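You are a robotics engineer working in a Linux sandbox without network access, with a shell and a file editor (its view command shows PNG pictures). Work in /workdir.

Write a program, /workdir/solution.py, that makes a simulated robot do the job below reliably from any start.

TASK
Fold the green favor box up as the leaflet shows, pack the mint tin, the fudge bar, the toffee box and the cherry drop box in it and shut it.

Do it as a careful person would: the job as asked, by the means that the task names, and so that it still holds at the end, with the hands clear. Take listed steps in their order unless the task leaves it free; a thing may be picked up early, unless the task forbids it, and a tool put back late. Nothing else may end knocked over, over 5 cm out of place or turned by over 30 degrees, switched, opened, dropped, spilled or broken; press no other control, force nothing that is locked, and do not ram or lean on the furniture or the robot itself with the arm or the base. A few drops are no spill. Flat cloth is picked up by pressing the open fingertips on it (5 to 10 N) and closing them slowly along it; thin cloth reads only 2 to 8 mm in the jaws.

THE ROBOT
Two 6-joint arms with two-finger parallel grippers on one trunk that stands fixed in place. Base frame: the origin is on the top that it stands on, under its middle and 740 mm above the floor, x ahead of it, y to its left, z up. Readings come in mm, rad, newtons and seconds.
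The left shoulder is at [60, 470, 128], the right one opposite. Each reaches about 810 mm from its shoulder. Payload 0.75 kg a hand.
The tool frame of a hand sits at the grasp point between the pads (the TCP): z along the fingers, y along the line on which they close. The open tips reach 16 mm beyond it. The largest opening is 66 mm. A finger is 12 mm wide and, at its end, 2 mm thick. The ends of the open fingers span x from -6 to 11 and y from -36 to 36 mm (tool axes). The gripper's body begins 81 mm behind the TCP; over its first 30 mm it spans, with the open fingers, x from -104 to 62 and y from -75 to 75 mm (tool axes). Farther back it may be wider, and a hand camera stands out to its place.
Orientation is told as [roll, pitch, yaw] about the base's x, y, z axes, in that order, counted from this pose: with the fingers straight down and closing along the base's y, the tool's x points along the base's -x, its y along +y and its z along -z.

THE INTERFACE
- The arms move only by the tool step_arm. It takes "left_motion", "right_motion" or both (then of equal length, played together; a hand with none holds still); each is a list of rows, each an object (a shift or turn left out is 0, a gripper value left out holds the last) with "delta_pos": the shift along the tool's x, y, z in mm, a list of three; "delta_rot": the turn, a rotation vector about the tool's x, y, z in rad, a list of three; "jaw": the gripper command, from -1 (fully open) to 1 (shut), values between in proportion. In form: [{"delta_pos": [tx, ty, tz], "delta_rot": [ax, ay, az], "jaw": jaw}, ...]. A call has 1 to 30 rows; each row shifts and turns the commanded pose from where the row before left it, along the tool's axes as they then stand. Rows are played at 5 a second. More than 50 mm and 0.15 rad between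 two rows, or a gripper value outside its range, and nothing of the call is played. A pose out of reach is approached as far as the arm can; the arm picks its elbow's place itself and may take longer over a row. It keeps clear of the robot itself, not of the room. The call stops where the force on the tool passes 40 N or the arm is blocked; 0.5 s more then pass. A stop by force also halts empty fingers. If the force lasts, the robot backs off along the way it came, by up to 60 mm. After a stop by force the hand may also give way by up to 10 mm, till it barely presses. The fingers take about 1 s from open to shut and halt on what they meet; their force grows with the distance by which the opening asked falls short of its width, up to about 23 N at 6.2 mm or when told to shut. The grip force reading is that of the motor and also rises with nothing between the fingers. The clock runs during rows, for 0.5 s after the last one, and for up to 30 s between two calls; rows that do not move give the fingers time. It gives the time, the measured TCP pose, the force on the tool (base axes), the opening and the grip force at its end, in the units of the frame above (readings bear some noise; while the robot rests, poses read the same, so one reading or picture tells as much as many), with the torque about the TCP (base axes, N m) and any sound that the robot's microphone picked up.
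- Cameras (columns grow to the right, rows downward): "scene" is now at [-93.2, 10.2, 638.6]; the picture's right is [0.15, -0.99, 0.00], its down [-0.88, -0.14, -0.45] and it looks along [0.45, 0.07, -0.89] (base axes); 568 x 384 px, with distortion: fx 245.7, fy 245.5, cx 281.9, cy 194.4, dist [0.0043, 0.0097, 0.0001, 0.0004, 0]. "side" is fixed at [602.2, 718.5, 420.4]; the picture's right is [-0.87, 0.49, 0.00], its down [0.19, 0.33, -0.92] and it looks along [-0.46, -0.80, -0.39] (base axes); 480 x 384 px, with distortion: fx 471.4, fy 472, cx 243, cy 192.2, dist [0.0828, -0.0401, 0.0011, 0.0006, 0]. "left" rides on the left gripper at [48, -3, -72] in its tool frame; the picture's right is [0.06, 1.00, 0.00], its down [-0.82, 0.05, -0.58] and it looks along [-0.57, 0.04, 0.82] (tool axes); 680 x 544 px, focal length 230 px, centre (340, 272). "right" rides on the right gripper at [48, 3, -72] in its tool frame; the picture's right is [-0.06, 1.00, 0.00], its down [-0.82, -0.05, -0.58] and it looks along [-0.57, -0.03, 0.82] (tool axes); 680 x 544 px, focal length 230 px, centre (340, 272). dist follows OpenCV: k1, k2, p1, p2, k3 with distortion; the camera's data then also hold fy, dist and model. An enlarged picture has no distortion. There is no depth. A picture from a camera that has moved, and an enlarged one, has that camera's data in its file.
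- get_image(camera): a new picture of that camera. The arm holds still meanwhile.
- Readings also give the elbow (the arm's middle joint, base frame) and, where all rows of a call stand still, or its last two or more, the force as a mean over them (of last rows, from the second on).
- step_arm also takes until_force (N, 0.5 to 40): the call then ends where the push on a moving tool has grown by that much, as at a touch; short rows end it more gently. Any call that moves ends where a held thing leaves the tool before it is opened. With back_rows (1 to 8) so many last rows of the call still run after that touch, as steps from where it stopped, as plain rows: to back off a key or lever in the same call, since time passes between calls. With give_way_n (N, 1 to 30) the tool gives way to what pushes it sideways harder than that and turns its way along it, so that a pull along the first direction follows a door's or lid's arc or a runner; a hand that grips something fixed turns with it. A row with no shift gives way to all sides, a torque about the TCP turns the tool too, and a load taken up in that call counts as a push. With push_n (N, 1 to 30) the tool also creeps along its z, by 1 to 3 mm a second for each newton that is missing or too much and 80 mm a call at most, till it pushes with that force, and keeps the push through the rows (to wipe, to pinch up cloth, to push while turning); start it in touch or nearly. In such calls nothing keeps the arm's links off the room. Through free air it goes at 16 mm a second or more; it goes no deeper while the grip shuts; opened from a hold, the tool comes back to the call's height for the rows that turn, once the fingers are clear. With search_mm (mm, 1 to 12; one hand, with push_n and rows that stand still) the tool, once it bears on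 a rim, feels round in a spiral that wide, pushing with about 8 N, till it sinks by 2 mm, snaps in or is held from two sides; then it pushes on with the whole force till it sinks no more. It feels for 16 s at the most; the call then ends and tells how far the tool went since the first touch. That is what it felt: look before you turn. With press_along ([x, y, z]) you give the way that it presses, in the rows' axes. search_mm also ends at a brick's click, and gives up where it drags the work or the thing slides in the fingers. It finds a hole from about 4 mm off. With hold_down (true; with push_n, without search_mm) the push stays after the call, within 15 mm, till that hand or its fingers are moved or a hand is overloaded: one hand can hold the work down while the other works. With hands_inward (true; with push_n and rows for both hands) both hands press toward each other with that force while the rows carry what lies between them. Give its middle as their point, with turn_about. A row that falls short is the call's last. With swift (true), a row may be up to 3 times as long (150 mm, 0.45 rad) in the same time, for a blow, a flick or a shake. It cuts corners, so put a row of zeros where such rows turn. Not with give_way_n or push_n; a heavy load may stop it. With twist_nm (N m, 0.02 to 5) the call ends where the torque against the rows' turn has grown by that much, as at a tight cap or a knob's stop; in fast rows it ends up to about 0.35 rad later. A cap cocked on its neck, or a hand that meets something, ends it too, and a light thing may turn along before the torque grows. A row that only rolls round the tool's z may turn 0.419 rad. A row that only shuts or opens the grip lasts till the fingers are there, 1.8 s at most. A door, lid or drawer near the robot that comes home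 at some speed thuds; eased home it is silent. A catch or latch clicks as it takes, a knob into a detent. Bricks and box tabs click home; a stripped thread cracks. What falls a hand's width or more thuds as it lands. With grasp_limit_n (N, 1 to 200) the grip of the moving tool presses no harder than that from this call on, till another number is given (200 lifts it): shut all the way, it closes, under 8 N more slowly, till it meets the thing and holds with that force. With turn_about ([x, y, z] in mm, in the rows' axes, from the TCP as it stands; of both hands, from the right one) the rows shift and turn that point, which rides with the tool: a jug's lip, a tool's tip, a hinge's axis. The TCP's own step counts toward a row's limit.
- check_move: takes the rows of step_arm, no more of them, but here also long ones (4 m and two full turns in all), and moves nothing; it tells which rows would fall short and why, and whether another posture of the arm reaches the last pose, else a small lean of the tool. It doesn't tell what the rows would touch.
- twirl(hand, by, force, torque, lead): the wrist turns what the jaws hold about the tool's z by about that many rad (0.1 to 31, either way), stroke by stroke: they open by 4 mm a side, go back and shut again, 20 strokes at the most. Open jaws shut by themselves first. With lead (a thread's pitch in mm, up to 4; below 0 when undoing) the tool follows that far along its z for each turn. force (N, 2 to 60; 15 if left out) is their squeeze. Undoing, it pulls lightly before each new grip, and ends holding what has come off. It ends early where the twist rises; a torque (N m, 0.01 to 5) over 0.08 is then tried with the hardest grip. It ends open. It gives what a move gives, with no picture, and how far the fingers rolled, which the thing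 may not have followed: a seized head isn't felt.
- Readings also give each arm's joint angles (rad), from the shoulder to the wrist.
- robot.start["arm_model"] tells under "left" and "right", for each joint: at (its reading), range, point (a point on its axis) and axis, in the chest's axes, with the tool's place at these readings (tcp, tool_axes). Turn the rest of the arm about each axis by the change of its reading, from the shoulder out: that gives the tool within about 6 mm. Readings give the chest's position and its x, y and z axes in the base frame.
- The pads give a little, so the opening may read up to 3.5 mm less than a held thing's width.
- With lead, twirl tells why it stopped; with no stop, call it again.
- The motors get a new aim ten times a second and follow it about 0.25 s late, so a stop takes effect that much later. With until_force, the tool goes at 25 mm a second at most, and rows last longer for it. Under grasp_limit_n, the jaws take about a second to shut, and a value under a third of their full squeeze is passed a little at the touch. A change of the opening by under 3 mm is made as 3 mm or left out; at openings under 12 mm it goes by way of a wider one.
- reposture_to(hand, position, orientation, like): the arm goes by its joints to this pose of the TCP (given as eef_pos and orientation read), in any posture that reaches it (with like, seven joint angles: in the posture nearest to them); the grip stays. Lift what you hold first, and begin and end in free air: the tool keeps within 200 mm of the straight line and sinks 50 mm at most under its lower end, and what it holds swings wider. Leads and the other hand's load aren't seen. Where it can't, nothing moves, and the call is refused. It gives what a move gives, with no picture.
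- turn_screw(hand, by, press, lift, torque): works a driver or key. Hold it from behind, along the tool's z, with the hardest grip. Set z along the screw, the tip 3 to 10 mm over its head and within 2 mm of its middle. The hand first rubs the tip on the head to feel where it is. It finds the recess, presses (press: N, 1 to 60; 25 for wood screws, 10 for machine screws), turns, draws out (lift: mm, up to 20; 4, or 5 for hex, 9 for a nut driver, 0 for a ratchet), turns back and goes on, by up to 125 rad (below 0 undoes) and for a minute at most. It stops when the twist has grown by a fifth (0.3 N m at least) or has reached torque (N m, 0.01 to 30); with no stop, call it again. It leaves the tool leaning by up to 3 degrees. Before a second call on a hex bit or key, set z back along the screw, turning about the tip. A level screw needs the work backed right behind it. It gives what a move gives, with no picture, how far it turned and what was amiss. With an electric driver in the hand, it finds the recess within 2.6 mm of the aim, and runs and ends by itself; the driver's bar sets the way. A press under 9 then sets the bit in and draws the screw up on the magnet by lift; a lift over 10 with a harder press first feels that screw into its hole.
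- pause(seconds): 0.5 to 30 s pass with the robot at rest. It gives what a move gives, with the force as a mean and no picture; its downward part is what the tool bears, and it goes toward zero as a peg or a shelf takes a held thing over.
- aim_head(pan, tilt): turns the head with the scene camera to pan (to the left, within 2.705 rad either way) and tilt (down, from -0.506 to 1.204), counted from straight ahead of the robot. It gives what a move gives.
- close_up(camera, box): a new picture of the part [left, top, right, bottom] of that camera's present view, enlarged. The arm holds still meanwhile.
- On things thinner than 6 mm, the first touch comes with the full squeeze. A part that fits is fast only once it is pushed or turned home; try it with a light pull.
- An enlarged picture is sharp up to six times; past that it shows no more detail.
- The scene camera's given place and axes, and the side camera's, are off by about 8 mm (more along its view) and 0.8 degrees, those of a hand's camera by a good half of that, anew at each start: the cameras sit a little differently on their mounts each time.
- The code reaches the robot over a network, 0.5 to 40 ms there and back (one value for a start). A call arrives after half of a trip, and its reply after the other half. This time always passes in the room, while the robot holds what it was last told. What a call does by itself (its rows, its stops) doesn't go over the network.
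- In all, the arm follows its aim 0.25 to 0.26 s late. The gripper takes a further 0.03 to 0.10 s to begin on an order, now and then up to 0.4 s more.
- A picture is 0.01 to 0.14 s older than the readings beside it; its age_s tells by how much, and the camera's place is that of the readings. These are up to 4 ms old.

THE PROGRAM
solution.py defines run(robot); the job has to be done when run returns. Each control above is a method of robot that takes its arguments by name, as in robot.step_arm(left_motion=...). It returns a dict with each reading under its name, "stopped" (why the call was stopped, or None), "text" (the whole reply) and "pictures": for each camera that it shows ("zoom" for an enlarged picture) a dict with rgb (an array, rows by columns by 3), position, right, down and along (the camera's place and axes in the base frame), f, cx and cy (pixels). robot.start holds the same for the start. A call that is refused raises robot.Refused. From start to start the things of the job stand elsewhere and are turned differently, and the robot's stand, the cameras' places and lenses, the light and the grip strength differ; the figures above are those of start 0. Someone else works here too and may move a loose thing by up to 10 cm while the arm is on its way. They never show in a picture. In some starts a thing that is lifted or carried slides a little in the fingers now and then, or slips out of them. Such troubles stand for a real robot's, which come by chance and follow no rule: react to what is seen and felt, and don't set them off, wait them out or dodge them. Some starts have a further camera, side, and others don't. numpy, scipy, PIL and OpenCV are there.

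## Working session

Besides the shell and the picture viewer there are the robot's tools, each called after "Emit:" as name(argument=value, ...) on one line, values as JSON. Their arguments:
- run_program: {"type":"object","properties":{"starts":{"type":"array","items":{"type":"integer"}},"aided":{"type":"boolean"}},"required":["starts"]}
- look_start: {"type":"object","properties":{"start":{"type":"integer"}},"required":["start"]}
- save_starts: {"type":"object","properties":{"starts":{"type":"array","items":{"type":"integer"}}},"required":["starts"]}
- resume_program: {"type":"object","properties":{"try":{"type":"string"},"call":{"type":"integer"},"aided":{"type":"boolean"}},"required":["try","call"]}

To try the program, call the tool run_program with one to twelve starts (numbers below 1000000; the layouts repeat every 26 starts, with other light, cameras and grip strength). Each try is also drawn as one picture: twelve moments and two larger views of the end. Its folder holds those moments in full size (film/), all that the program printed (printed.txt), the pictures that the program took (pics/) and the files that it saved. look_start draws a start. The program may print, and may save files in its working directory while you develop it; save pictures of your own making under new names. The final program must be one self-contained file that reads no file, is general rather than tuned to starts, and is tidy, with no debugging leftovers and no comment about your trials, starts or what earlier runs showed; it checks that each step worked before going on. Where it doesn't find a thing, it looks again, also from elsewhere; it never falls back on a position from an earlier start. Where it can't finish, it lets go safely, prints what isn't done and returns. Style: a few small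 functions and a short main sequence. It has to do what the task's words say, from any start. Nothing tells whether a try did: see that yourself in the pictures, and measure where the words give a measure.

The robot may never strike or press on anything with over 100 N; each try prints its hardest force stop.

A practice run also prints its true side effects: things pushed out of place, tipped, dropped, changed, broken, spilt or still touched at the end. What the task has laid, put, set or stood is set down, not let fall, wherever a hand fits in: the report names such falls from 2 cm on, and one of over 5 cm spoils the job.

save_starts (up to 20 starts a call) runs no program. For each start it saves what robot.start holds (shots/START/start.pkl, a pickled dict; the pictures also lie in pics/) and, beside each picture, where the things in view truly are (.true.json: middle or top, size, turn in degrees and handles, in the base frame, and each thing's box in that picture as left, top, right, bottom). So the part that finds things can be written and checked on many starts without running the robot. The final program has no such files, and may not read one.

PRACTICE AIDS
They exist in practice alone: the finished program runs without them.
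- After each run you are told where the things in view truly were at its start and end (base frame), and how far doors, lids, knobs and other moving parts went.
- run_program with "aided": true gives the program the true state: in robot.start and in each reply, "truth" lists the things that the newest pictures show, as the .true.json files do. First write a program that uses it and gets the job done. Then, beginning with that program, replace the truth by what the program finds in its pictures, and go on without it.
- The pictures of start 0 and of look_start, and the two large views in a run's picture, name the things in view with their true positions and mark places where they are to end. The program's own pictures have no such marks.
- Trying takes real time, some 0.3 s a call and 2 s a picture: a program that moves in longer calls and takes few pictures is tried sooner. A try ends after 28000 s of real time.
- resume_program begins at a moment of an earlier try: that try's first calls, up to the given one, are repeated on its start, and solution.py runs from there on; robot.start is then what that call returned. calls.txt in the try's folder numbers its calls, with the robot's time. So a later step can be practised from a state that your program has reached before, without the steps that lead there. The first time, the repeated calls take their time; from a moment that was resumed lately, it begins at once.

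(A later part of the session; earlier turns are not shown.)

```bash
cd /workdir; wc -l dev/p*.py dev/dbg.py; cat tmp/e.py; cat dev/mk.sh dev/last.sh; cat dev/p1_model.py dev/p2_see.py
```

```text
  216 dev/p1_model.py
  260 dev/p2_see.py
  189 dev/p3_move.py
   39 dev/p4_cal.py
  246 dev/p5_fold.py
  201 dev/p6_pack.py
  120 dev/p7_lid.py
  145 dev/dbg.py
 1416 total
def experiment(robot):
    rig = fresh(robot); L, R = rig.arms
    calibrate(rig); stand_by(rig, L, R); ckpt(rig, 'cal')
    clear_table(rig); full(rig, 'cleared'); ckpt(rig, 'clear')
#!/bin/bash
# usage: mk.sh < experiment
cd /workdir; cat dev/p[0-9]_*.py dev/dbg.py - > solution.py
#!/bin/bash
cd /workdir; d=$(ls -d runs/* | tail -1); echo $d; rm -f tmp/v.png; cp $d/snaps.png tmp/v.png 2>/dev/null
if [ "$1" = s ]; then cat $d/log.txt; else grep -v '^check' $d/log.txt | sed -E 's/ (mint |fudge|toffe|cherr|leafl)=[-0-9,]+//g'; fi
"""Folds the green favor box as its leaflet shows, packs the four sweets in it and shuts it.

Lengths are in mm and angles in degrees, but for joints. The box frame has its origin on the
table under the middle of the floor, x toward the front wall, y along it and z up.
"""
import re

import cv2
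import numpy as np
from scipy.ndimage import gaussian_filter, map_coordinates
from scipy.optimize import minimize
from scipy.spatial.transform import Rotation

X, Y, Z = np.eye(3)


class Failed(Exception):
    """A step did not work."""


# ---------------------------------------------------------------- poses

def unit(v):
    return np.asarray(v, float) / np.linalg.norm(v)


def pose(place=(0, 0, 0), axes=np.eye(3)):
    T = np.eye(4)
    T[:3, :3], T[:3, 3] = axes, place
    return T


def turn(axis, degrees, about=(0, 0, 0)):
    R = cv2.Rodrigues(np.radians(degrees) * np.asarray(axis, float))[0]
    return pose(about - R @ about, R)


def nudge(six):
    """The pose of a small shift and a rotation vector."""
    return pose(six[:3]) @ turn(six[3:], 1)


def apply(T, points):
    return np.asarray(points, float) @ T[:3, :3].T + T[:3, 3]


def rotvec(R):
    return Rotation.from_matrix(R[:3, :3]).as_rotvec()


def between(A, B, share):
    R = A[:3, :3] @ cv2.Rodrigues(share * rotvec(A[:3, :3].T @ B[:3, :3]))[0]
    return pose(A[:3, 3] + share * (B[:3, 3] - A[:3, 3]), R)


# ---------------------------------------------------------------- the box

CARD = 3.0
FLOOR_X, FLOOR_Y, WALL, LID = 54.0, 93.2, 53.3, 104.0


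def blank():
    """Each panel's parent, a point and the axis of its crease, and its outline on the flat blank."""
    def both(half):
        return half + [(x, -y) for x, y in half[::-1]]

    panels = {
        'floor': (None, (0, 0), Z, both([(54, 93.2), (-54, 93.2)])),
        'front': ('floor', (54, 0), -Y, both([(97, 3), (107.4, 11), (107.4, 90.2), (54, 90.2)])),
        'back': ('floor', (-54, 0), Y, both([(-54, 90.2), (-107.4, 90.2)])),
        'lid': ('back', (-107.4, 0), Y, both([(-107.4, 82), (-211.4, 82)])),
        'tuck': ('lid', (-211.4, 0), Y, both([(-211.4, 76.7), (-236, 76.7), (-246, 73.5), (-254.5, 65), (-257.5, 54)])),
    }
    ear = [(57.6, 90), (57.6, 134.6), (61.4, 139.1), (89.5, 139.1), (103.5, 114), (105.6, 90)]
    wing = [(-110, 82), (-110, 86), (-114.7, 96), (-121, 103.4), (-129, 110), (-140, 117.4), (-153.5, 125),
            (-189, 125), (-204.2, 82)]
    for side, mark in ((1, '+'), (-1, '-')):
        for name, parent, crease, outline in (
                ('front ear', 'front', 90, ear),
                ('back ear', 'back', 90, [(-x, y) for x, y in ear]),
                ('outer', 'floor', 93.2, [(55.5, 93.2), (55.5, 146.2), (-55.5, 146.2), (-55.5, 93.2)]),
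                ('top', 'outer' + mark, 146.2, [(51.5, 146.2), (51.2, 153.2), (-51.2, 153.2), (-51.5, 146.2)]),
                ('inner', 'top' + mark, 153.2, [(51.2, 153.2), (48.6, 203.4), (-48.6, 203.4), (-51.2, 153.2)]),
                ('wing', 'lid', 82, wing)):
            panels[name + mark] = (parent, (0, side * crease), side * X, [(x, side * y) for x, y in outline])
    return panels


PANELS = blank()
NAMES = list(PANELS)
SLOTS = [[(a * x, b * y) for x, y in ((17.6, 84.2), (39.6, 84.2), (39.6, 88.6), (17.6, 88.6))]
         for a in (1, -1) for b in (1, -1)]


def panel_poses(angles):
    """How each panel has moved from the flat blank, in the box frame, at these fold angles."""
    poses = {'floor': np.eye(4)}
    for name in NAMES[1:]:
        parent, point, axis, _ = PANELS[name]
        poses[name] = poses[parent] @ turn(axis, angles.get(name, 0), np.array([*point, CARD / 2]))
    return poses


def inside(outline, point):
    return cv2.pointPolygonTest(np.float32(outline), (float(point[0]), float(point[1])), False) > 0


def edge_samples():
    """Points along the cut edges: panel number, place on the blank, outward normal, and whether
    a neighbour lies against that edge while the blank is flat."""
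    rows = []
    outlines = [(k, PANELS[name][3], 1) for k, name in enumerate(NAMES) if k] + [(0, slot, -1) for slot in SLOTS]
    for k, outline, outward in outlines:
        corners = np.array(outline, float)
        for a, b in zip(corners, np.roll(corners, -1, 0)):
            length = np.linalg.norm(b - a)
            normal = np.array([b[1] - a[1], a[0] - b[0]]) / length
            normal *= -outward if inside(outline, (a + b) / 2 + 0.3 * normal) else outward
            for along in np.linspace(2, length - 2, int(length / 3)) if length > 6 else ():
                point = a + (b - a) * along / length
                near = [reach for reach in (0.5, 4) if k and any(inside(p[3], point + reach * normal)
                                                                 for p in PANELS.values())]
                if 0.5 not in near:
                    rows.append((k, *point, *normal, bool(near)))
    rows = np.array(rows)
    flat = np.zeros((len(rows), 1))
    return rows[:, 0].astype(int), np.c_[rows[:, 1:3], flat + CARD / 2], np.c_[rows[:, 3:5], flat], rows[:, 5] > 0


EDGE_PANEL, EDGE_POINT, EDGE_NORMAL, EDGE_SLIT = edge_samples()
PANEL_MAP = np.full((480, 560), -1, np.int32)
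for number, panel in enumerate(PANELS.values()):
    cv2.fillPoly(PANEL_MAP, [np.int32(np.round(np.array(panel[3]) + (280, 240)))], number)


def hidden(points, own, eye, poses):
    """Which of the points some other panel hides from the eye."""
    covered = np.zeros(len(points), bool)
    for k, T in enumerate(poses):
        a, b = apply(np.linalg.inv(T), eye), apply(np.linalg.inv(T), points)
        share = (CARD / 2 - a[2]) / (b[:, 2] - a[2] + 1e-9)
        hit = a + share[:, None] * (b - a)
        column, row = np.clip(hit[:, :2] + (280.5, 240.5), 0, (559, 479)).astype(int).T
        covered |= (share > 0) & (share < 1) & (PANEL_MAP[row, column] == k) & (own != k)
    return covered


# ---------------------------------------------------------------- the sweets

SWEET_HEIGHT = 17.0
# Length, width and the range of hues, as an angle in the plane of log(red / green) and log(blue / green).
SWEETS = {'fudge bar': (75, 34, (304, 342)), 'cherry drop box': (70, 36, (345, 395)),
          'mint tin': (60, 40, (105, 165)), 'toffee box': (65, 42, (265, 303))}


def sweet_corners(name, place, level=0):
    """The corners of a sweet whose place is x, y and the bearing of its length."""
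    length, width, _ = SWEETS[name]
    corners = [(x * length / 2, y * width / 2, z) for z in (0, SWEET_HEIGHT) for x, y in ((1, 1), (-1, 1), (-1, -1), (1, -1))]
    return apply(pose((*place[:2], level)) @ turn(Z, place[2]), corners)


# ---------------------------------------------------------------- the arms

HANDS = ('left', 'right')
SIDE = {'left': 1, 'right': -1}
JOINTS = [0, 1, 3, 4, 5, 6]
FINGERTIP = pose((3.5, 0, 16.4))
# The outline of a finger's end as its camera sees it: outer edge, end, inner edge (fingertip frame, shut).
FINGER_END = np.array([(9.6, 2.1, -15.6), (5.1, 0, -0.6), (-5.05, 0, -0.6), (-9.55, 1.0, -15.6)])
OPEN = 66.0


def read_tool(reply, hand):
    axes = Rotation.from_euler('xyz', reply[hand + '_orientation']).as_matrix() @ np.diag([-1.0, 1, -1])
    return pose(reply[hand + '_eef_pos'], axes)


class Chain:
    """An arm's kinematics as its motors see them."""

    def __init__(self, start, hand):
        model, chest = start['arm_model'][hand], np.array(start['chest position'])
        self.rest, self.range = np.array(model['at'])[JOINTS], np.array(model['range'])[JOINTS]
        self.points = np.array(model['point'])[JOINTS] + chest
        self.axes = np.array([unit(model['axis'][j]) for j in JOINTS])
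        self.tool = pose(model['tcp'] + chest, Rotation.from_matrix(np.transpose(model['tool_axes'])).as_matrix())

    def links(self, q):
        T, moved = np.eye(4), []
        for axis, point, angle in zip(self.axes, self.points, np.degrees(q - self.rest)):
            T = T @ turn(axis, angle, point)
            moved.append(T)
        return np.array(moved)

    def forward(self, q):
        return self.links(q)[-1] @ self.tool

    def jacobian(self, q):
        links = self.links(q)
        axes = np.einsum('jab,jb->ja', links[:, :3, :3], self.axes)
        points = np.einsum('jab,jb->ja', links[:, :3, :3], self.points) + links[:, :3, 3]
        return np.vstack([np.cross(axes, (links[-1] @ self.tool)[:3, 3] - points).T, axes.T])

    def solve(self, goal, q, forward=None):
        """The joint angles next to q at which forward gives the goal, and by how much that is missed."""
        forward, scale = forward or self.forward, np.array([1, 1, 1, 200, 200, 200])
        for _ in range(60):
            T = forward(q)
            error = np.r_[goal[:3, 3] - T[:3, 3], rotvec(goal[:3, :3] @ T[:3, :3].T)] * scale
            if np.abs(error).max() < 0.02:
                break
            J = self.jacobian(q) * scale[:, None]
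            step = np.linalg.solve(J.T @ J + 4 * np.eye(6), J.T @ error)
            q = q + step * min(1, 0.3 / np.abs(step).max())
        return q, np.abs(error).max()


# ---------------------------------------------------------------- seeing

class Picture:
    def __init__(self, data):
        self.rgb, self.focal = data['rgb'], data['f']
        self.centre = np.array([data['cx'], data['cy']]) - 0.5
        if 'dist' in data:
            lens = np.array([[self.focal, 0, self.centre[0]], [0, data['fy'], self.centre[1]], [0, 0, 1]])
            self.rgb = cv2.undistort(self.rgb, lens, np.array(data['dist'], float))
        axes = Rotation.from_matrix(np.c_[data['right'], data['down'], data['along']]).as_matrix()
        self.told = pose(data['position'], axes)
        colour = self.rgb.astype(np.float32)
        self.green = colour[..., 1] - colour[..., 0]
        self.light = colour.max(2)

    def project(self, camera, points):
        seen = (points - camera[:3, 3]) @ camera[:3, :3]
        return seen[..., :2] / np.maximum(seen[..., 2:], 1e-3) * self.focal + self.centre

    def patches(self, hues):
        """The convex outlines of the patches whose hue, against the table's white, lies in a range."""
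        colour = cv2.GaussianBlur(self.rgb.astype(np.float32), (0, 0), 0.8)
        dimmest = colour.min(2)
        colour /= np.median(colour[dimmest >= np.percentile(dimmest, 85)], axis=0)
        red, green, blue = np.log(colour + 0.04).transpose(2, 0, 1)
        hue = np.degrees(np.arctan2(blue - green, red - green))
        mask = ((hue - hues[0]) % 360 < hues[1] - hues[0]) & (np.hypot(blue - green, red - green) > 0.14)
        mask = cv2.morphologyEx(np.uint8(mask & (colour.max(2) > 0.15)), cv2.MORPH_OPEN, np.ones((3, 3)))
        mask = cv2.morphologyEx(mask, cv2.MORPH_CLOSE, np.ones((5, 5)))
        found = cv2.findContours(mask, cv2.RETR_EXTERNAL, cv2.CHAIN_APPROX_SIMPLE)[0]
        return [np.float32(cv2.convexHull(patch)[:, 0]) for patch in found if cv2.contourArea(patch) > 30]


def sample(image, pixels, outside=np.nan):
    return map_coordinates(image, [pixels[..., 1], pixels[..., 0]], order=1, cval=outside)


def normals(pixels, along, outward):
    """Unit normals in the picture of edges through pixels and along, pointing to outward's side."""
    normal = (along - pixels)[:, ::-1] * (1, -1)
    normal *= np.sign((normal * (outward - pixels)).sum(1))[:, None]
    return normal / (np.linalg.norm(normal, axis=1)[:, None] + 1e-9)


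def steepest_fall(image, pixels, normal, reach):
    """How far along each normal the image falls most steeply, and how steeply per pixel."""
    steps = np.arange(-reach - 1, reach + 1.01, 0.5)
    profile = sample(gaussian_filter(image, max(0.7, reach / 10)), pixels[:, None] + normal[:, None] * steps[:, None])
    fall = np.nan_to_num(profile[:, :-2] - profile[:, 2:])
    k = (fall * np.exp(-0.5 * (steps[1:-1] / reach) ** 2))[:, 1:-1].argmax(1) + 1
    before, peak, after = (fall[np.arange(len(k)), k + d] for d in (-1, 0, 1))
    shift = np.clip(0.5 * (before - after) / np.minimum(before - 2 * peak + after, -1e-6), -1, 1)
    return steps[k + 1] + 0.5 * shift, peak * (peak >= np.maximum(before, after))


class Belief:
    """A Kalman filter over the errors of the arms and the cameras, the box's pose and its fold angles."""

    def __init__(self, chains):
        spreads = {'scene': [6, 6, 6, 0.6, 0.6, 0.6], 'box': [0.01] * 6, 'folds': [0.01] * (len(NAMES) - 1),
                   'jitter': [0.01] * 6}
        for hand in HANDS:
            spreads.update({hand + ' joints': [1, 0.7, 0.7, 3, 3, 4], hand + ' base': [2, 2, 2, 0.4, 0.4, 0.4],
                            hand + ' tip': [1, 0.7, 1], hand + ' camera': [4, 4, 4, 0.4, 0.4, 0.4]})
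        ends = np.cumsum([len(s) for s in spreads.values()])
        self.index = {key: np.arange(end - len(s), end) for (key, s), end in zip(spreads.items(), ends)}
        self.index.update({name: self.index['folds'][k:k + 1] for k, name in enumerate(NAMES[1:])})
        self.x = np.zeros(ends[-1])
        self.P = np.diag(np.concatenate(list(spreads.values())) ** 2.0)
        self.chains = chains

    def __getitem__(self, key):
        return self.x[self.index[key]]

    def reset(self, key, spread, value=None):
        """Forgets what is known of these numbers, down to the given spread."""
        i = self.index[key]
        self.P[i, :] = self.P[:, i] = 0
        self.P[i, i] = np.square(spread)
        if value is not None:
            self.x[i] = value

    def angles(self):
        return dict(zip(NAMES[1:], self['folds']))

    def box(self):
        x, y, z, roll, pitch, yaw = self['box']
        return pose((x, y, z)) @ turn(Z, yaw) @ turn((roll, pitch, 0), 1)

    def panels(self):
        return self.box() @ np.array(list(panel_poses(self.angles()).values()))

    def fingertip(self, hand, q):
        """The true pose of the middle between the fingers' ends at these motor angles."""
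        chain = self.chains[hand]
        shoulder = pose(chain.points[1])
        tool = chain.forward(q + np.radians(self[hand + ' joints']))
        return (shoulder @ nudge(self[hand + ' base']) @ np.linalg.inv(shoulder) @ tool @ FINGERTIP
                @ pose(self[hand + ' tip']))

    def slopes(self, function, keys):
        """The derivatives of a function of the state, by the state's numbers under these keys."""
        value = function()
        slopes = np.zeros(value.shape + self.x.shape)
        for i in np.concatenate([self.index[key] for key in keys]):
            self.x[i] += 0.01
            slopes[..., i] = (function() - value) / 0.01
            self.x[i] -= 0.01
        return slopes

    def fit(self, measure, reaches):
        """Updates the state from edges sought over ever shorter reaches (pixels); gives the share that fit.
        measure(reach) gives each edge's offset, its derivatives, and the number of edges sought."""
        start, knowledge = self.x.copy(), np.linalg.inv(self.P)
        for reach in reaches:
            offset, slopes, sought = measure(reach)
            step, trust = np.zeros_like(self.x), np.ones(len(offset))
            for _ in range(6):
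                weighted = slopes.T * trust / max(1.5, reach / 2) ** 2
                total = knowledge + weighted @ slopes
                step = np.linalg.solve(total, weighted @ offset - knowledge @ (self.x - start))
                trust = 1 / (1 + ((offset - slopes @ step) / max(0.8, reach / 4)) ** 2) ** 2
            self.x += step
        self.P = np.linalg.inv(total)
        return (np.abs(offset - slopes @ step) < 1.2).sum() / max(sought, 1)


class View:
    """A picture, and where its camera truly was as far as the belief knows."""

    def __init__(self, belief, data, arm=None):
        self.belief, self.picture, self.arm = belief, Picture(data), arm
        self.keys = ['scene', 'jitter']
        if arm:
            self.q, self.gap = arm.q.copy(), arm.gap
            self.keys = [arm.hand + part for part in (' joints', ' base', ' tip', ' camera')] + ['jitter']

    def mount(self):
        return self.arm.mount @ nudge(self.belief[self.arm.hand + ' camera'])

    def camera(self):
        if self.arm:
            camera = self.belief.fingertip(self.arm.hand, self.q) @ self.mount()
        else:
            camera = self.picture.told @ nudge(self.belief['scene'])
        return camera @ nudge(self.belief['jitter'])

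    def outline(self):
        """The box's cut edges in sight: their numbers, a function for their pixels, and their normals."""
        poses, camera = self.belief.panels(), self.camera()
        T = poses[EDGE_PANEL]
        middle = np.einsum('nab,nb->na', T[:, :3, :3], EDGE_POINT) + T[:, :3, 3]
        sight = camera[:3, 3] - middle
        facing = (sight * T[:, :3, 2]).sum(1) / np.linalg.norm(sight, axis=1)
        on_face = EDGE_POINT + np.outer(np.sign(facing) * CARD / 2, Z)

        def pixels(which, shift=0):
            moved = self.belief.panels()[EDGE_PANEL[which]]
            points = np.einsum('nab,nb->na', moved[:, :3, :3], (on_face + shift)[which]) + moved[:, :3, 3]
            return self.picture.project(self.camera(), points)

        every = np.arange(len(middle))
        inward = middle + T[:, :3, 2] * (np.sign(facing) * CARD / 2)[:, None] \
            - np.einsum('nab,nb->na', T[:, :3, :3], EDGE_NORMAL)
        shown = (np.abs(facing) > 0.15) & (-sight @ camera[:3, 2] > 20) & ~hidden(inward, EDGE_PANEL, camera[:3, 3], poses)
        shown &= np.isfinite(sample(self.picture.green, pixels(every))) & ~(EDGE_SLIT & (middle[:, 2] < 8))
        which = every[shown]
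        normal = normals(pixels(which), pixels(which, np.cross(EDGE_NORMAL, Z)), pixels(which, EDGE_NORMAL))
        return which, lambda: pixels(which), normal

    def box_edges(self, reach):
        picture = self.picture
        which, locate, normal = self.outline()
        pixels = locate()
        offset, fall = steepest_fall(picture.green, pixels, normal, reach)
        found = pixels + normal * offset[:, None]
        on_card = sample(picture.green, found - 2.5 * normal, 0) > 12
        good = on_card & (fall > 5 / max(1, reach / 7))
        if reach > 4:
            good &= sample(picture.light, found + 5 * normal, 0) > 75
        slopes = self.belief.slopes(lambda: (locate() * normal).sum(1), self.keys + ['box', 'folds'])
        self.shown = (which, pixels, found, good)
        return offset[good], slopes[good], (sample(picture.green, pixels - 2.5 * normal, 0) > 12).sum()

    def finger_edges(self, reach):
        share = np.linspace(0.15, 0.85, 12)[:, None, None]
        points = (FINGER_END[:-1] + share * np.diff(FINGER_END, axis=0)).reshape(-1, 3) + (0, self.gap / 2, 0)
        along = np.tile(np.diff(FINGER_END, axis=0), (12, 1)) / 20
        outward = np.tile([(1, 0, 0), (0, -1, 0), (0, -1, 0)], (12, 1))
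        points, along, outward = (np.vstack([a, a * (1, -1, 1)]) for a in (points, along, outward))

        def locate(shift=0):
            return self.picture.project(self.mount(), points + shift)

        normal = normals(locate(), locate(along), locate(outward))
        offset, fall = steepest_fall(-np.sqrt(self.picture.light), locate(), normal, reach)
        good = fall > 0.4 / max(1, reach / 7)
        slopes = self.belief.slopes(lambda: (locate() * normal).sum(1), [self.arm.hand + ' camera'])
        return 2 * offset[good], 2 * slopes[good], len(points)

    def fit_box(self, reaches):
        self.belief.reset('jitter', [0.4, 0.4, 0.4, 0.15, 0.15, 0.15] if self.arm else [0.2] * 3 + [0.02] * 3, 0)
        share = self.belief.fit(self.box_edges, reaches)
        return share

    def on_plane(self, pixels, height):
        camera, picture = self.camera(), self.picture
        rays = np.c_[(pixels - picture.centre) / picture.focal, np.ones(len(pixels))] @ camera[:3, :3].T
        return camera[:3, 3] + rays * ((height - camera[2, 3]) / rays[:, 2])[:, None]

    def from_above(self, image, frame, size, step):
        """The image laid onto the plane z = 0 of a frame: rows run along its x, columns along its y."""
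        x, y = np.meshgrid(*(np.arange(-s, s + step / 2, step) for s in size), indexing='ij')
        pixels = self.picture.project(self.camera(), apply(frame, np.stack([x, y, 0 * x], -1))).astype(np.float32)
        return cv2.remap(image, pixels[..., 0], pixels[..., 1], cv2.INTER_LINEAR)


def find_blank(view):
    """Where the flat blank lies (x, y, yaw), from its green shape, and how well that matches."""
    green = np.float32(view.picture.green > 0.13 * view.picture.light + 4)
    table = view.from_above(green, pose((200, 0, CARD)), (520, 580), 4)
    best = (0, None)
    for yaw in np.arange(-70, 71, 2):
        turned = cv2.getRotationMatrix2D((280, 240), -yaw, 0.25) + ((0, 0, -208), (0, 0, -168))
        shape = cv2.warpAffine(np.float32(PANEL_MAP >= 0), turned, (145, 145)).T
        _, score, _, (column, row) = cv2.minMaxLoc(cv2.matchTemplate(table, shape, cv2.TM_CCOEFF_NORMED))
        if score > best[0]:
            best = (score, (4 * (row + 72) - 320, 4 * (column + 72) - 580, yaw))
    return best


def find_sweet(view, name, level=0, allowed=lambda place: True):
    """How well the best patch of a sweet's colour matches its shape (0 to 1), and its place."""
    camera, best = view.camera(), (0, None)

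    def mismatch(place, patch):
        shape = cv2.convexHull(np.float32(view.picture.project(camera, sweet_corners(name, place, level))))
        shared = cv2.intersectConvexConvex(shape, patch)[0]
        return 1 - shared / (cv2.contourArea(shape) + cv2.contourArea(patch) - shared)

    for patch in view.picture.patches(SWEETS[name][2]):
        flat = np.float32(view.on_plane(patch, level + SWEET_HEIGHT - 4)[:, :2])
        middle = (flat.min(0) + flat.max(0)) / 2
        if not (600 < cv2.contourArea(flat) < 9000 and allowed(middle)):
            continue
        start = min(([*middle, bearing] for bearing in range(0, 180, 10)), key=lambda place: mismatch(place, patch))
        fit = minimize(mismatch, start, (patch,), 'Nelder-Mead',
                       options={'initial_simplex': start + 5 * np.eye(4, 3), 'xatol': 0.1, 'fatol': 1e-3})
        best = max(best, (1 - fit.fun, fit.x), key=lambda found: found[0])
    return best


def find_far_edge(view):
    """How far ahead the table ends."""
    blue = np.float32(view.picture.rgb[..., 2])
    table = view.from_above(blue, pose((380, 0, 0)), (180, 420), 2)
    fall = np.median((table[:-4] - table[4:]) / (table[:-4] + table[4:] + 1), axis=1)
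    return 204 + 2 * fall.argmax()
```

```bash
cd /workdir; cat dev/p3_move.py dev/p4_cal.py
```

```text
# ---------------------------------------------------------------- moving

STIFFNESS = np.array([60, 265, 227, 78, 37, 10.4])
FRICTION = np.array([4, 16, 10, 4, 5, 4]) * 1e-3


def grasp(tip, bearing, lean, roll=0):
    """A pose of the fingertips. The hand leans from upright toward a bearing. At roll 0 the fingers close
    across that bearing, with the camera underneath."""
    return pose(tip) @ turn(Z, bearing) @ turn(Y, lean) @ turn(Z, roll) @ turn(X, 180)


class Arm:
    """Plans in true poses of the fingertips and leads the soft joints by what their friction holds back."""

    def __init__(self, start, hand, belief):
        self.hand, self.side, self.belief, self.chain = hand, SIDE[hand], belief, belief.chains[hand]
        self.mount = np.linalg.inv(read_tool(start, hand) @ FINGERTIP) @ Picture(start['pictures'][hand]).told
        self.read(start)
        self.let_be()

    def read(self, reply):
        rough = np.array(reply[self.hand + '_joint angles'])[JOINTS]
        self.q = self.chain.solve(read_tool(reply, self.hand), rough)[0]
        self.gap = reply[self.hand + '_finger_gap']

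    def let_be(self):
        """Takes the measured pose as the commanded one, as the robot does at the start and after a stop."""
        self.aim, self.command = self.q.copy(), self.chain.forward(self.q)
        self.heading, self.bias, self.push = np.zeros(6), np.zeros(6), np.zeros(3)

    def tip(self, q=None):
        return self.belief.fingertip(self.hand, self.q if q is None else q)

    @property
    def goal(self):
        return self.tip(self.aim)

    @property
    def facing(self):
        """The sign of the box's y on this arm's side."""
        return self.side if self.belief.box()[0, 0] > 0 else -self.side

    def at(self, tip, bearing, lean, roll=0, lower=0):
        """A grasp in the box frame, told as for the left hand and mirrored for the right. With the gap
        between the fingers given as lower, the point is that of the lower finger."""
        s = self.facing
        return self.belief.box() @ grasp(np.multiply(tip, (1, s, 1)), s * bearing, lean, s * roll) \
            @ pose((0, -s * np.sign(roll) * lower / 2, 0))

    def joints_for(self, goal, q):
        q, miss = self.chain.solve(goal, q, self.tip)
        if miss > 1 or (q < self.chain.range[:, 0] + 0.02).any() or (q > self.chain.range[:, 1] - 0.02).any():
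            raise Failed(f'the {self.hand} hand cannot reach {np.round(goal[:3, 3])} {q} {miss}')
        return q

    def posture_for(self, goal):
        """The joint angles for a goal with the forearm turned least."""
        found = []
        for bend, roll in ((1, 0), (1, 2), (1, -2), (-1, 0), (-1, 2), (-1, -2)):
            try:
                found.append(self.joints_for(goal, np.r_[self.chain.rest[:3], 0, bend, roll]))
            except Failed:
                pass
        if not found:
            raise Failed(f'the {self.hand} hand cannot reach {np.round(goal[:3, 3])}')
        return min(found, key=lambda q: abs(q[3]) + (q[4] < 0))

    def row(self, q, push):
        """The row that takes the joints to q, with the fingertips pushing with a force (N) on what they touch."""
        self.heading = np.clip(self.heading + (q - self.aim) / 1e-3, -1, 1)
        self.bias *= np.exp(-np.abs(q - self.aim) / 0.04)
        self.aim, self.push = q, push
        strain = self.chain.jacobian(q)[:3].T @ push / 1000 / STIFFNESS
        self.heading = np.clip(self.heading + 0.3 * strain / FRICTION, -1, 1)
        lag = FRICTION * self.heading
        reach = np.hypot(*(apply(self.chain.forward(q), (0, 0, -100)) - self.chain.points[1])[:2])
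        lag[1] += (reach - 330) * (2.2e-5 * self.heading[1] - 5.5e-5)
        command = self.chain.forward(q + lag + self.bias + strain)
        step = np.linalg.inv(self.command) @ command
        self.command = command
        return {'delta_pos': step[:3, 3].tolist(), 'delta_rot': rotvec(step).tolist()}


class Rig:
    def __init__(self, robot):
        self.robot, self.reply = robot, robot.start
        self.belief = Belief({hand: Chain(robot.start, hand) for hand in HANDS})
        self.arms = self.left, self.right = [Arm(robot.start, hand, self.belief) for hand in HANDS]
        self.scene = Picture(robot.start['pictures']['scene'])
        self.edge, self.sweets = None, {}

    def nearer(self, place):
        return self.left if place[1] > 0 else self.right

    def play(self, plans, gap=None, **options):
        """Plays each arm's list of joint angles and pushes. Card that slips from the fingers is no cause to stop."""
        gap, slips = gap or {}, 0
        while any(plans.values()):
            rows = {arm: [arm.row(*step) if step else {} for step in plan[:30]] for arm, plan in plans.items()}
            for arm in gap:
                rows[arm][0]['jaw'] = 1 - 2 * gap[arm] / OPEN
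            self.reply = self.robot.step_arm(**{arm.hand + '_motion': rows[arm] for arm in rows}, **options)
            stop, done = self.reply['stopped'], 30
            for arm in self.arms:
                arm.read(self.reply)
            if stop:
                log('STOP', stop)
                for arm in self.arms:
                    arm.let_be()
                slips += 1
                if 'left the tool' not in stop or slips > 3:
                    raise Failed('a move was stopped: ' + stop)
                done = int(re.search(r'row (\d+)', stop)[1]) - 1
            plans = {arm: plan[done:] for arm, plan in plans.items()}

    def move(self, paths, speed=120, gap=None, push=None):
        """Leads each arm through its list of poses, at a speed in mm/s. The fingers go to their gap at
        once; the push (N, per arm) is reached by the end of the first stretch."""
        plans = {arm: [(arm.aim, arm.push)] for arm in paths}
        for goals in zip(*paths.values()):
            starts = [arm.tip(plan[-1][0]) for arm, plan in plans.items()]
            pushes = [(plan[-1][1], np.array((push or {}).get(arm, (0, 0, 0)), float)) for arm, plan in plans.items()]
            span = max(max(np.linalg.norm(b[:3, 3] - a[:3, 3]) * 5 / speed,
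                           np.linalg.norm(rotvec(a.T @ b)) / min(0.09, speed / 700), np.linalg.norm(g - f) / 2.5)
                       for a, b, (f, g) in zip(starts, goals, pushes))
            count = max(1, int(np.ceil(span - 0.1)))
            for share in np.arange(1, count + 1) / count:
                for (arm, plan), a, b, (f, g) in zip(plans.items(), starts, goals, pushes):
                    plan.append((arm.joints_for(between(a, b, share), plan[-1][0]), f + share * (g - f)))
        self.play({arm: plan[1:] for arm, plan in plans.items()}, gap)

    def swing(self, goals, gap=None):
        """Takes arms by their joints to poses in free air."""
        ways = {arm: np.linspace(arm.aim, arm.posture_for(goal), 41) for arm, goal in goals.items()}
        steps = [np.linalg.inv(arm.tip(p)) @ arm.tip(q) for arm, way in ways.items() for p, q in zip(way, way[1:])]
        count = int(np.ceil(40 * max(max(np.linalg.norm(T[:3, 3]) / 30, np.linalg.norm(rotvec(T)) / 0.1)
                                     for T in steps)))
        count = max(count, *(int(np.abs(way[-1] - way[0]).max() / 0.14) + 1 for way in ways.values()))
        self.play({arm: [(q, np.zeros(3)) for q in np.linspace(way[0], way[-1], count + 1)[1:]]
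                   for arm, way in ways.items()}, gap)

    def clear(self, arm, goals):
        """Whether the arm passes through these poses without meeting the robot itself."""
        way = list(np.linspace(arm.aim, arm.posture_for(goals[0]), 9)[1:])
        for goal in goals[1:]:
            way.append(arm.joints_for(goal, way[-1]))
        poses = [arm.command] + [arm.chain.forward(q) for q in way]
        steps = [np.linalg.inv(a) @ b for a, b in zip(poses, poses[1:])]
        rows = [{'delta_pos': step[:3, 3].tolist(), 'delta_rot': rotvec(step).tolist()} for step in steps]
        text = self.robot.check_move(**{arm.hand + '_motion': rows})['text']
        log('check', text[:80])
        return 'fall short' not in text

    def settle(self, *arms, within=0.7):
        """Corrects the commands of hands in free air till they stand at their goals."""
        for _ in range(5):
            off = [arm for arm in arms if np.linalg.norm((arm.tip() - arm.goal)[:3, 3]) > within]
            if not off:
                return
            for arm in off:
                error = arm.aim - arm.q
                matters = np.linalg.norm(arm.chain.jacobian(arm.q)[:3], axis=0) * np.abs(error) > within / 2
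                back = matters & (error * arm.heading < 0)
                arm.heading = np.where(back, np.sign(error), arm.heading)
                arm.bias = np.where(back, -0.35 * FRICTION * arm.heading, arm.bias + 0.9 * error * matters).clip(-0.04, 0.04)
            self.play({arm: [(arm.aim, arm.push)] for arm in off})

    def grip(self, gaps, force=200):
        self.play({arm: [None] for arm in gaps}, gaps, grasp_limit_n=force)

    def wait(self, seconds):
        self.reply = self.robot.pause(seconds=seconds)
        for arm in self.arms:
            arm.read(self.reply)

    def hand_view(self, arm):
        return View(self.belief, self.robot.get_image(camera=arm.hand)['pictures'][arm.hand], arm)

    def scene_view(self, points=None):
        """The head's picture, enlarged to the part that shows the points if any are given."""
        if points is None:
            return View(self.belief, self.robot.get_image(camera='scene')['pictures']['scene'])
        pixels = self.scene.project(self.scene.told @ nudge(self.belief['scene']), np.array(points, float))
        size = np.array(self.scene.rgb.shape[1::-1])
        box = np.r_[np.clip(pixels.min(0) - 6, 0, size - 20), np.clip(pixels.max(0) + 6, 20, size)]
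        return View(self.belief, self.robot.close_up(camera='scene', box=box.tolist())['pictures']['zoom'])


# ---------------------------------------------------------------- getting ready

def hand(arm, tip, out=0, ahead=0, roll=0):
    """A pose of the fingertips. Upright, the fingers point down and close along x, with the camera on the
    arm's own side. The hand is rolled about the fingers, then leant out to that side and ahead to +x."""
    upright = pose(axes=np.c_[arm.side * Y, arm.side * X, -Z])
    return pose(tip) @ turn(Y, ahead) @ turn(X, -arm.side * out) @ turn(Z, arm.side * roll) @ upright


def place_blank(rig):
    view = rig.scene_view()
    match, place = find_blank(view)
    if match < 0.6:
        raise Failed('the flat box is not in sight')
    rig.belief.reset('box', [20, 20, 0.01, 0.01, 0.01, 5], [place[0], place[1], 0, 0, 0, place[2]])
    view.fit_box((6, 4, 3, 2))


def calibrate(rig):
    """Learns where the fingertips and the cameras truly are, from views of the flat blank."""
    rig.robot.aim_head(pan=0, tilt=1.1)
    rig.scene = rig.scene_view().picture
    stances = (((250, 190, 150), 20, 0, 20), ((300, 170, 110), 30, 25, 60), ((290, 130, 70), 10, 10, 95),
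               ((230, 150, 70), 50, 0, 0), ((200, 150, 90), 25, -15, -70), ((230, 130, 110), 20, 0, 0))
    for k, ((x, y, z), *lean) in enumerate(stances):
        rig.move({arm: [hand(arm, (x, arm.side * y, z), *lean)] for arm in rig.arms})
        if k == 0:
            place_blank(rig)
        for arm in rig.arms:
            view = rig.hand_view(arm)
            fingers = rig.belief.fit(view.finger_edges, (20, 12, 6, 3, 2) if k == 0 else (4, 2)) if k < 3 else 1
            before = arm.tip()
            share = view.fit_box((40, 30, 20, 12, 8, 5, 3, 2) if k < 3 else (12, 6, 3, 2))
            log('cal', k, arm.hand, round(fingers, 2), round(share, 2), (arm.tip() - before)[:3, 3])
    share = rig.scene_view(apply(rig.belief.box(), EDGE_POINT)).fit_box((8, 4, 2))
    rig.edge = find_far_edge(rig.scene_view())
    log('scene', round(share, 2), rig.belief['box'], 'edge', rig.edge); full(rig, 'cal')
```

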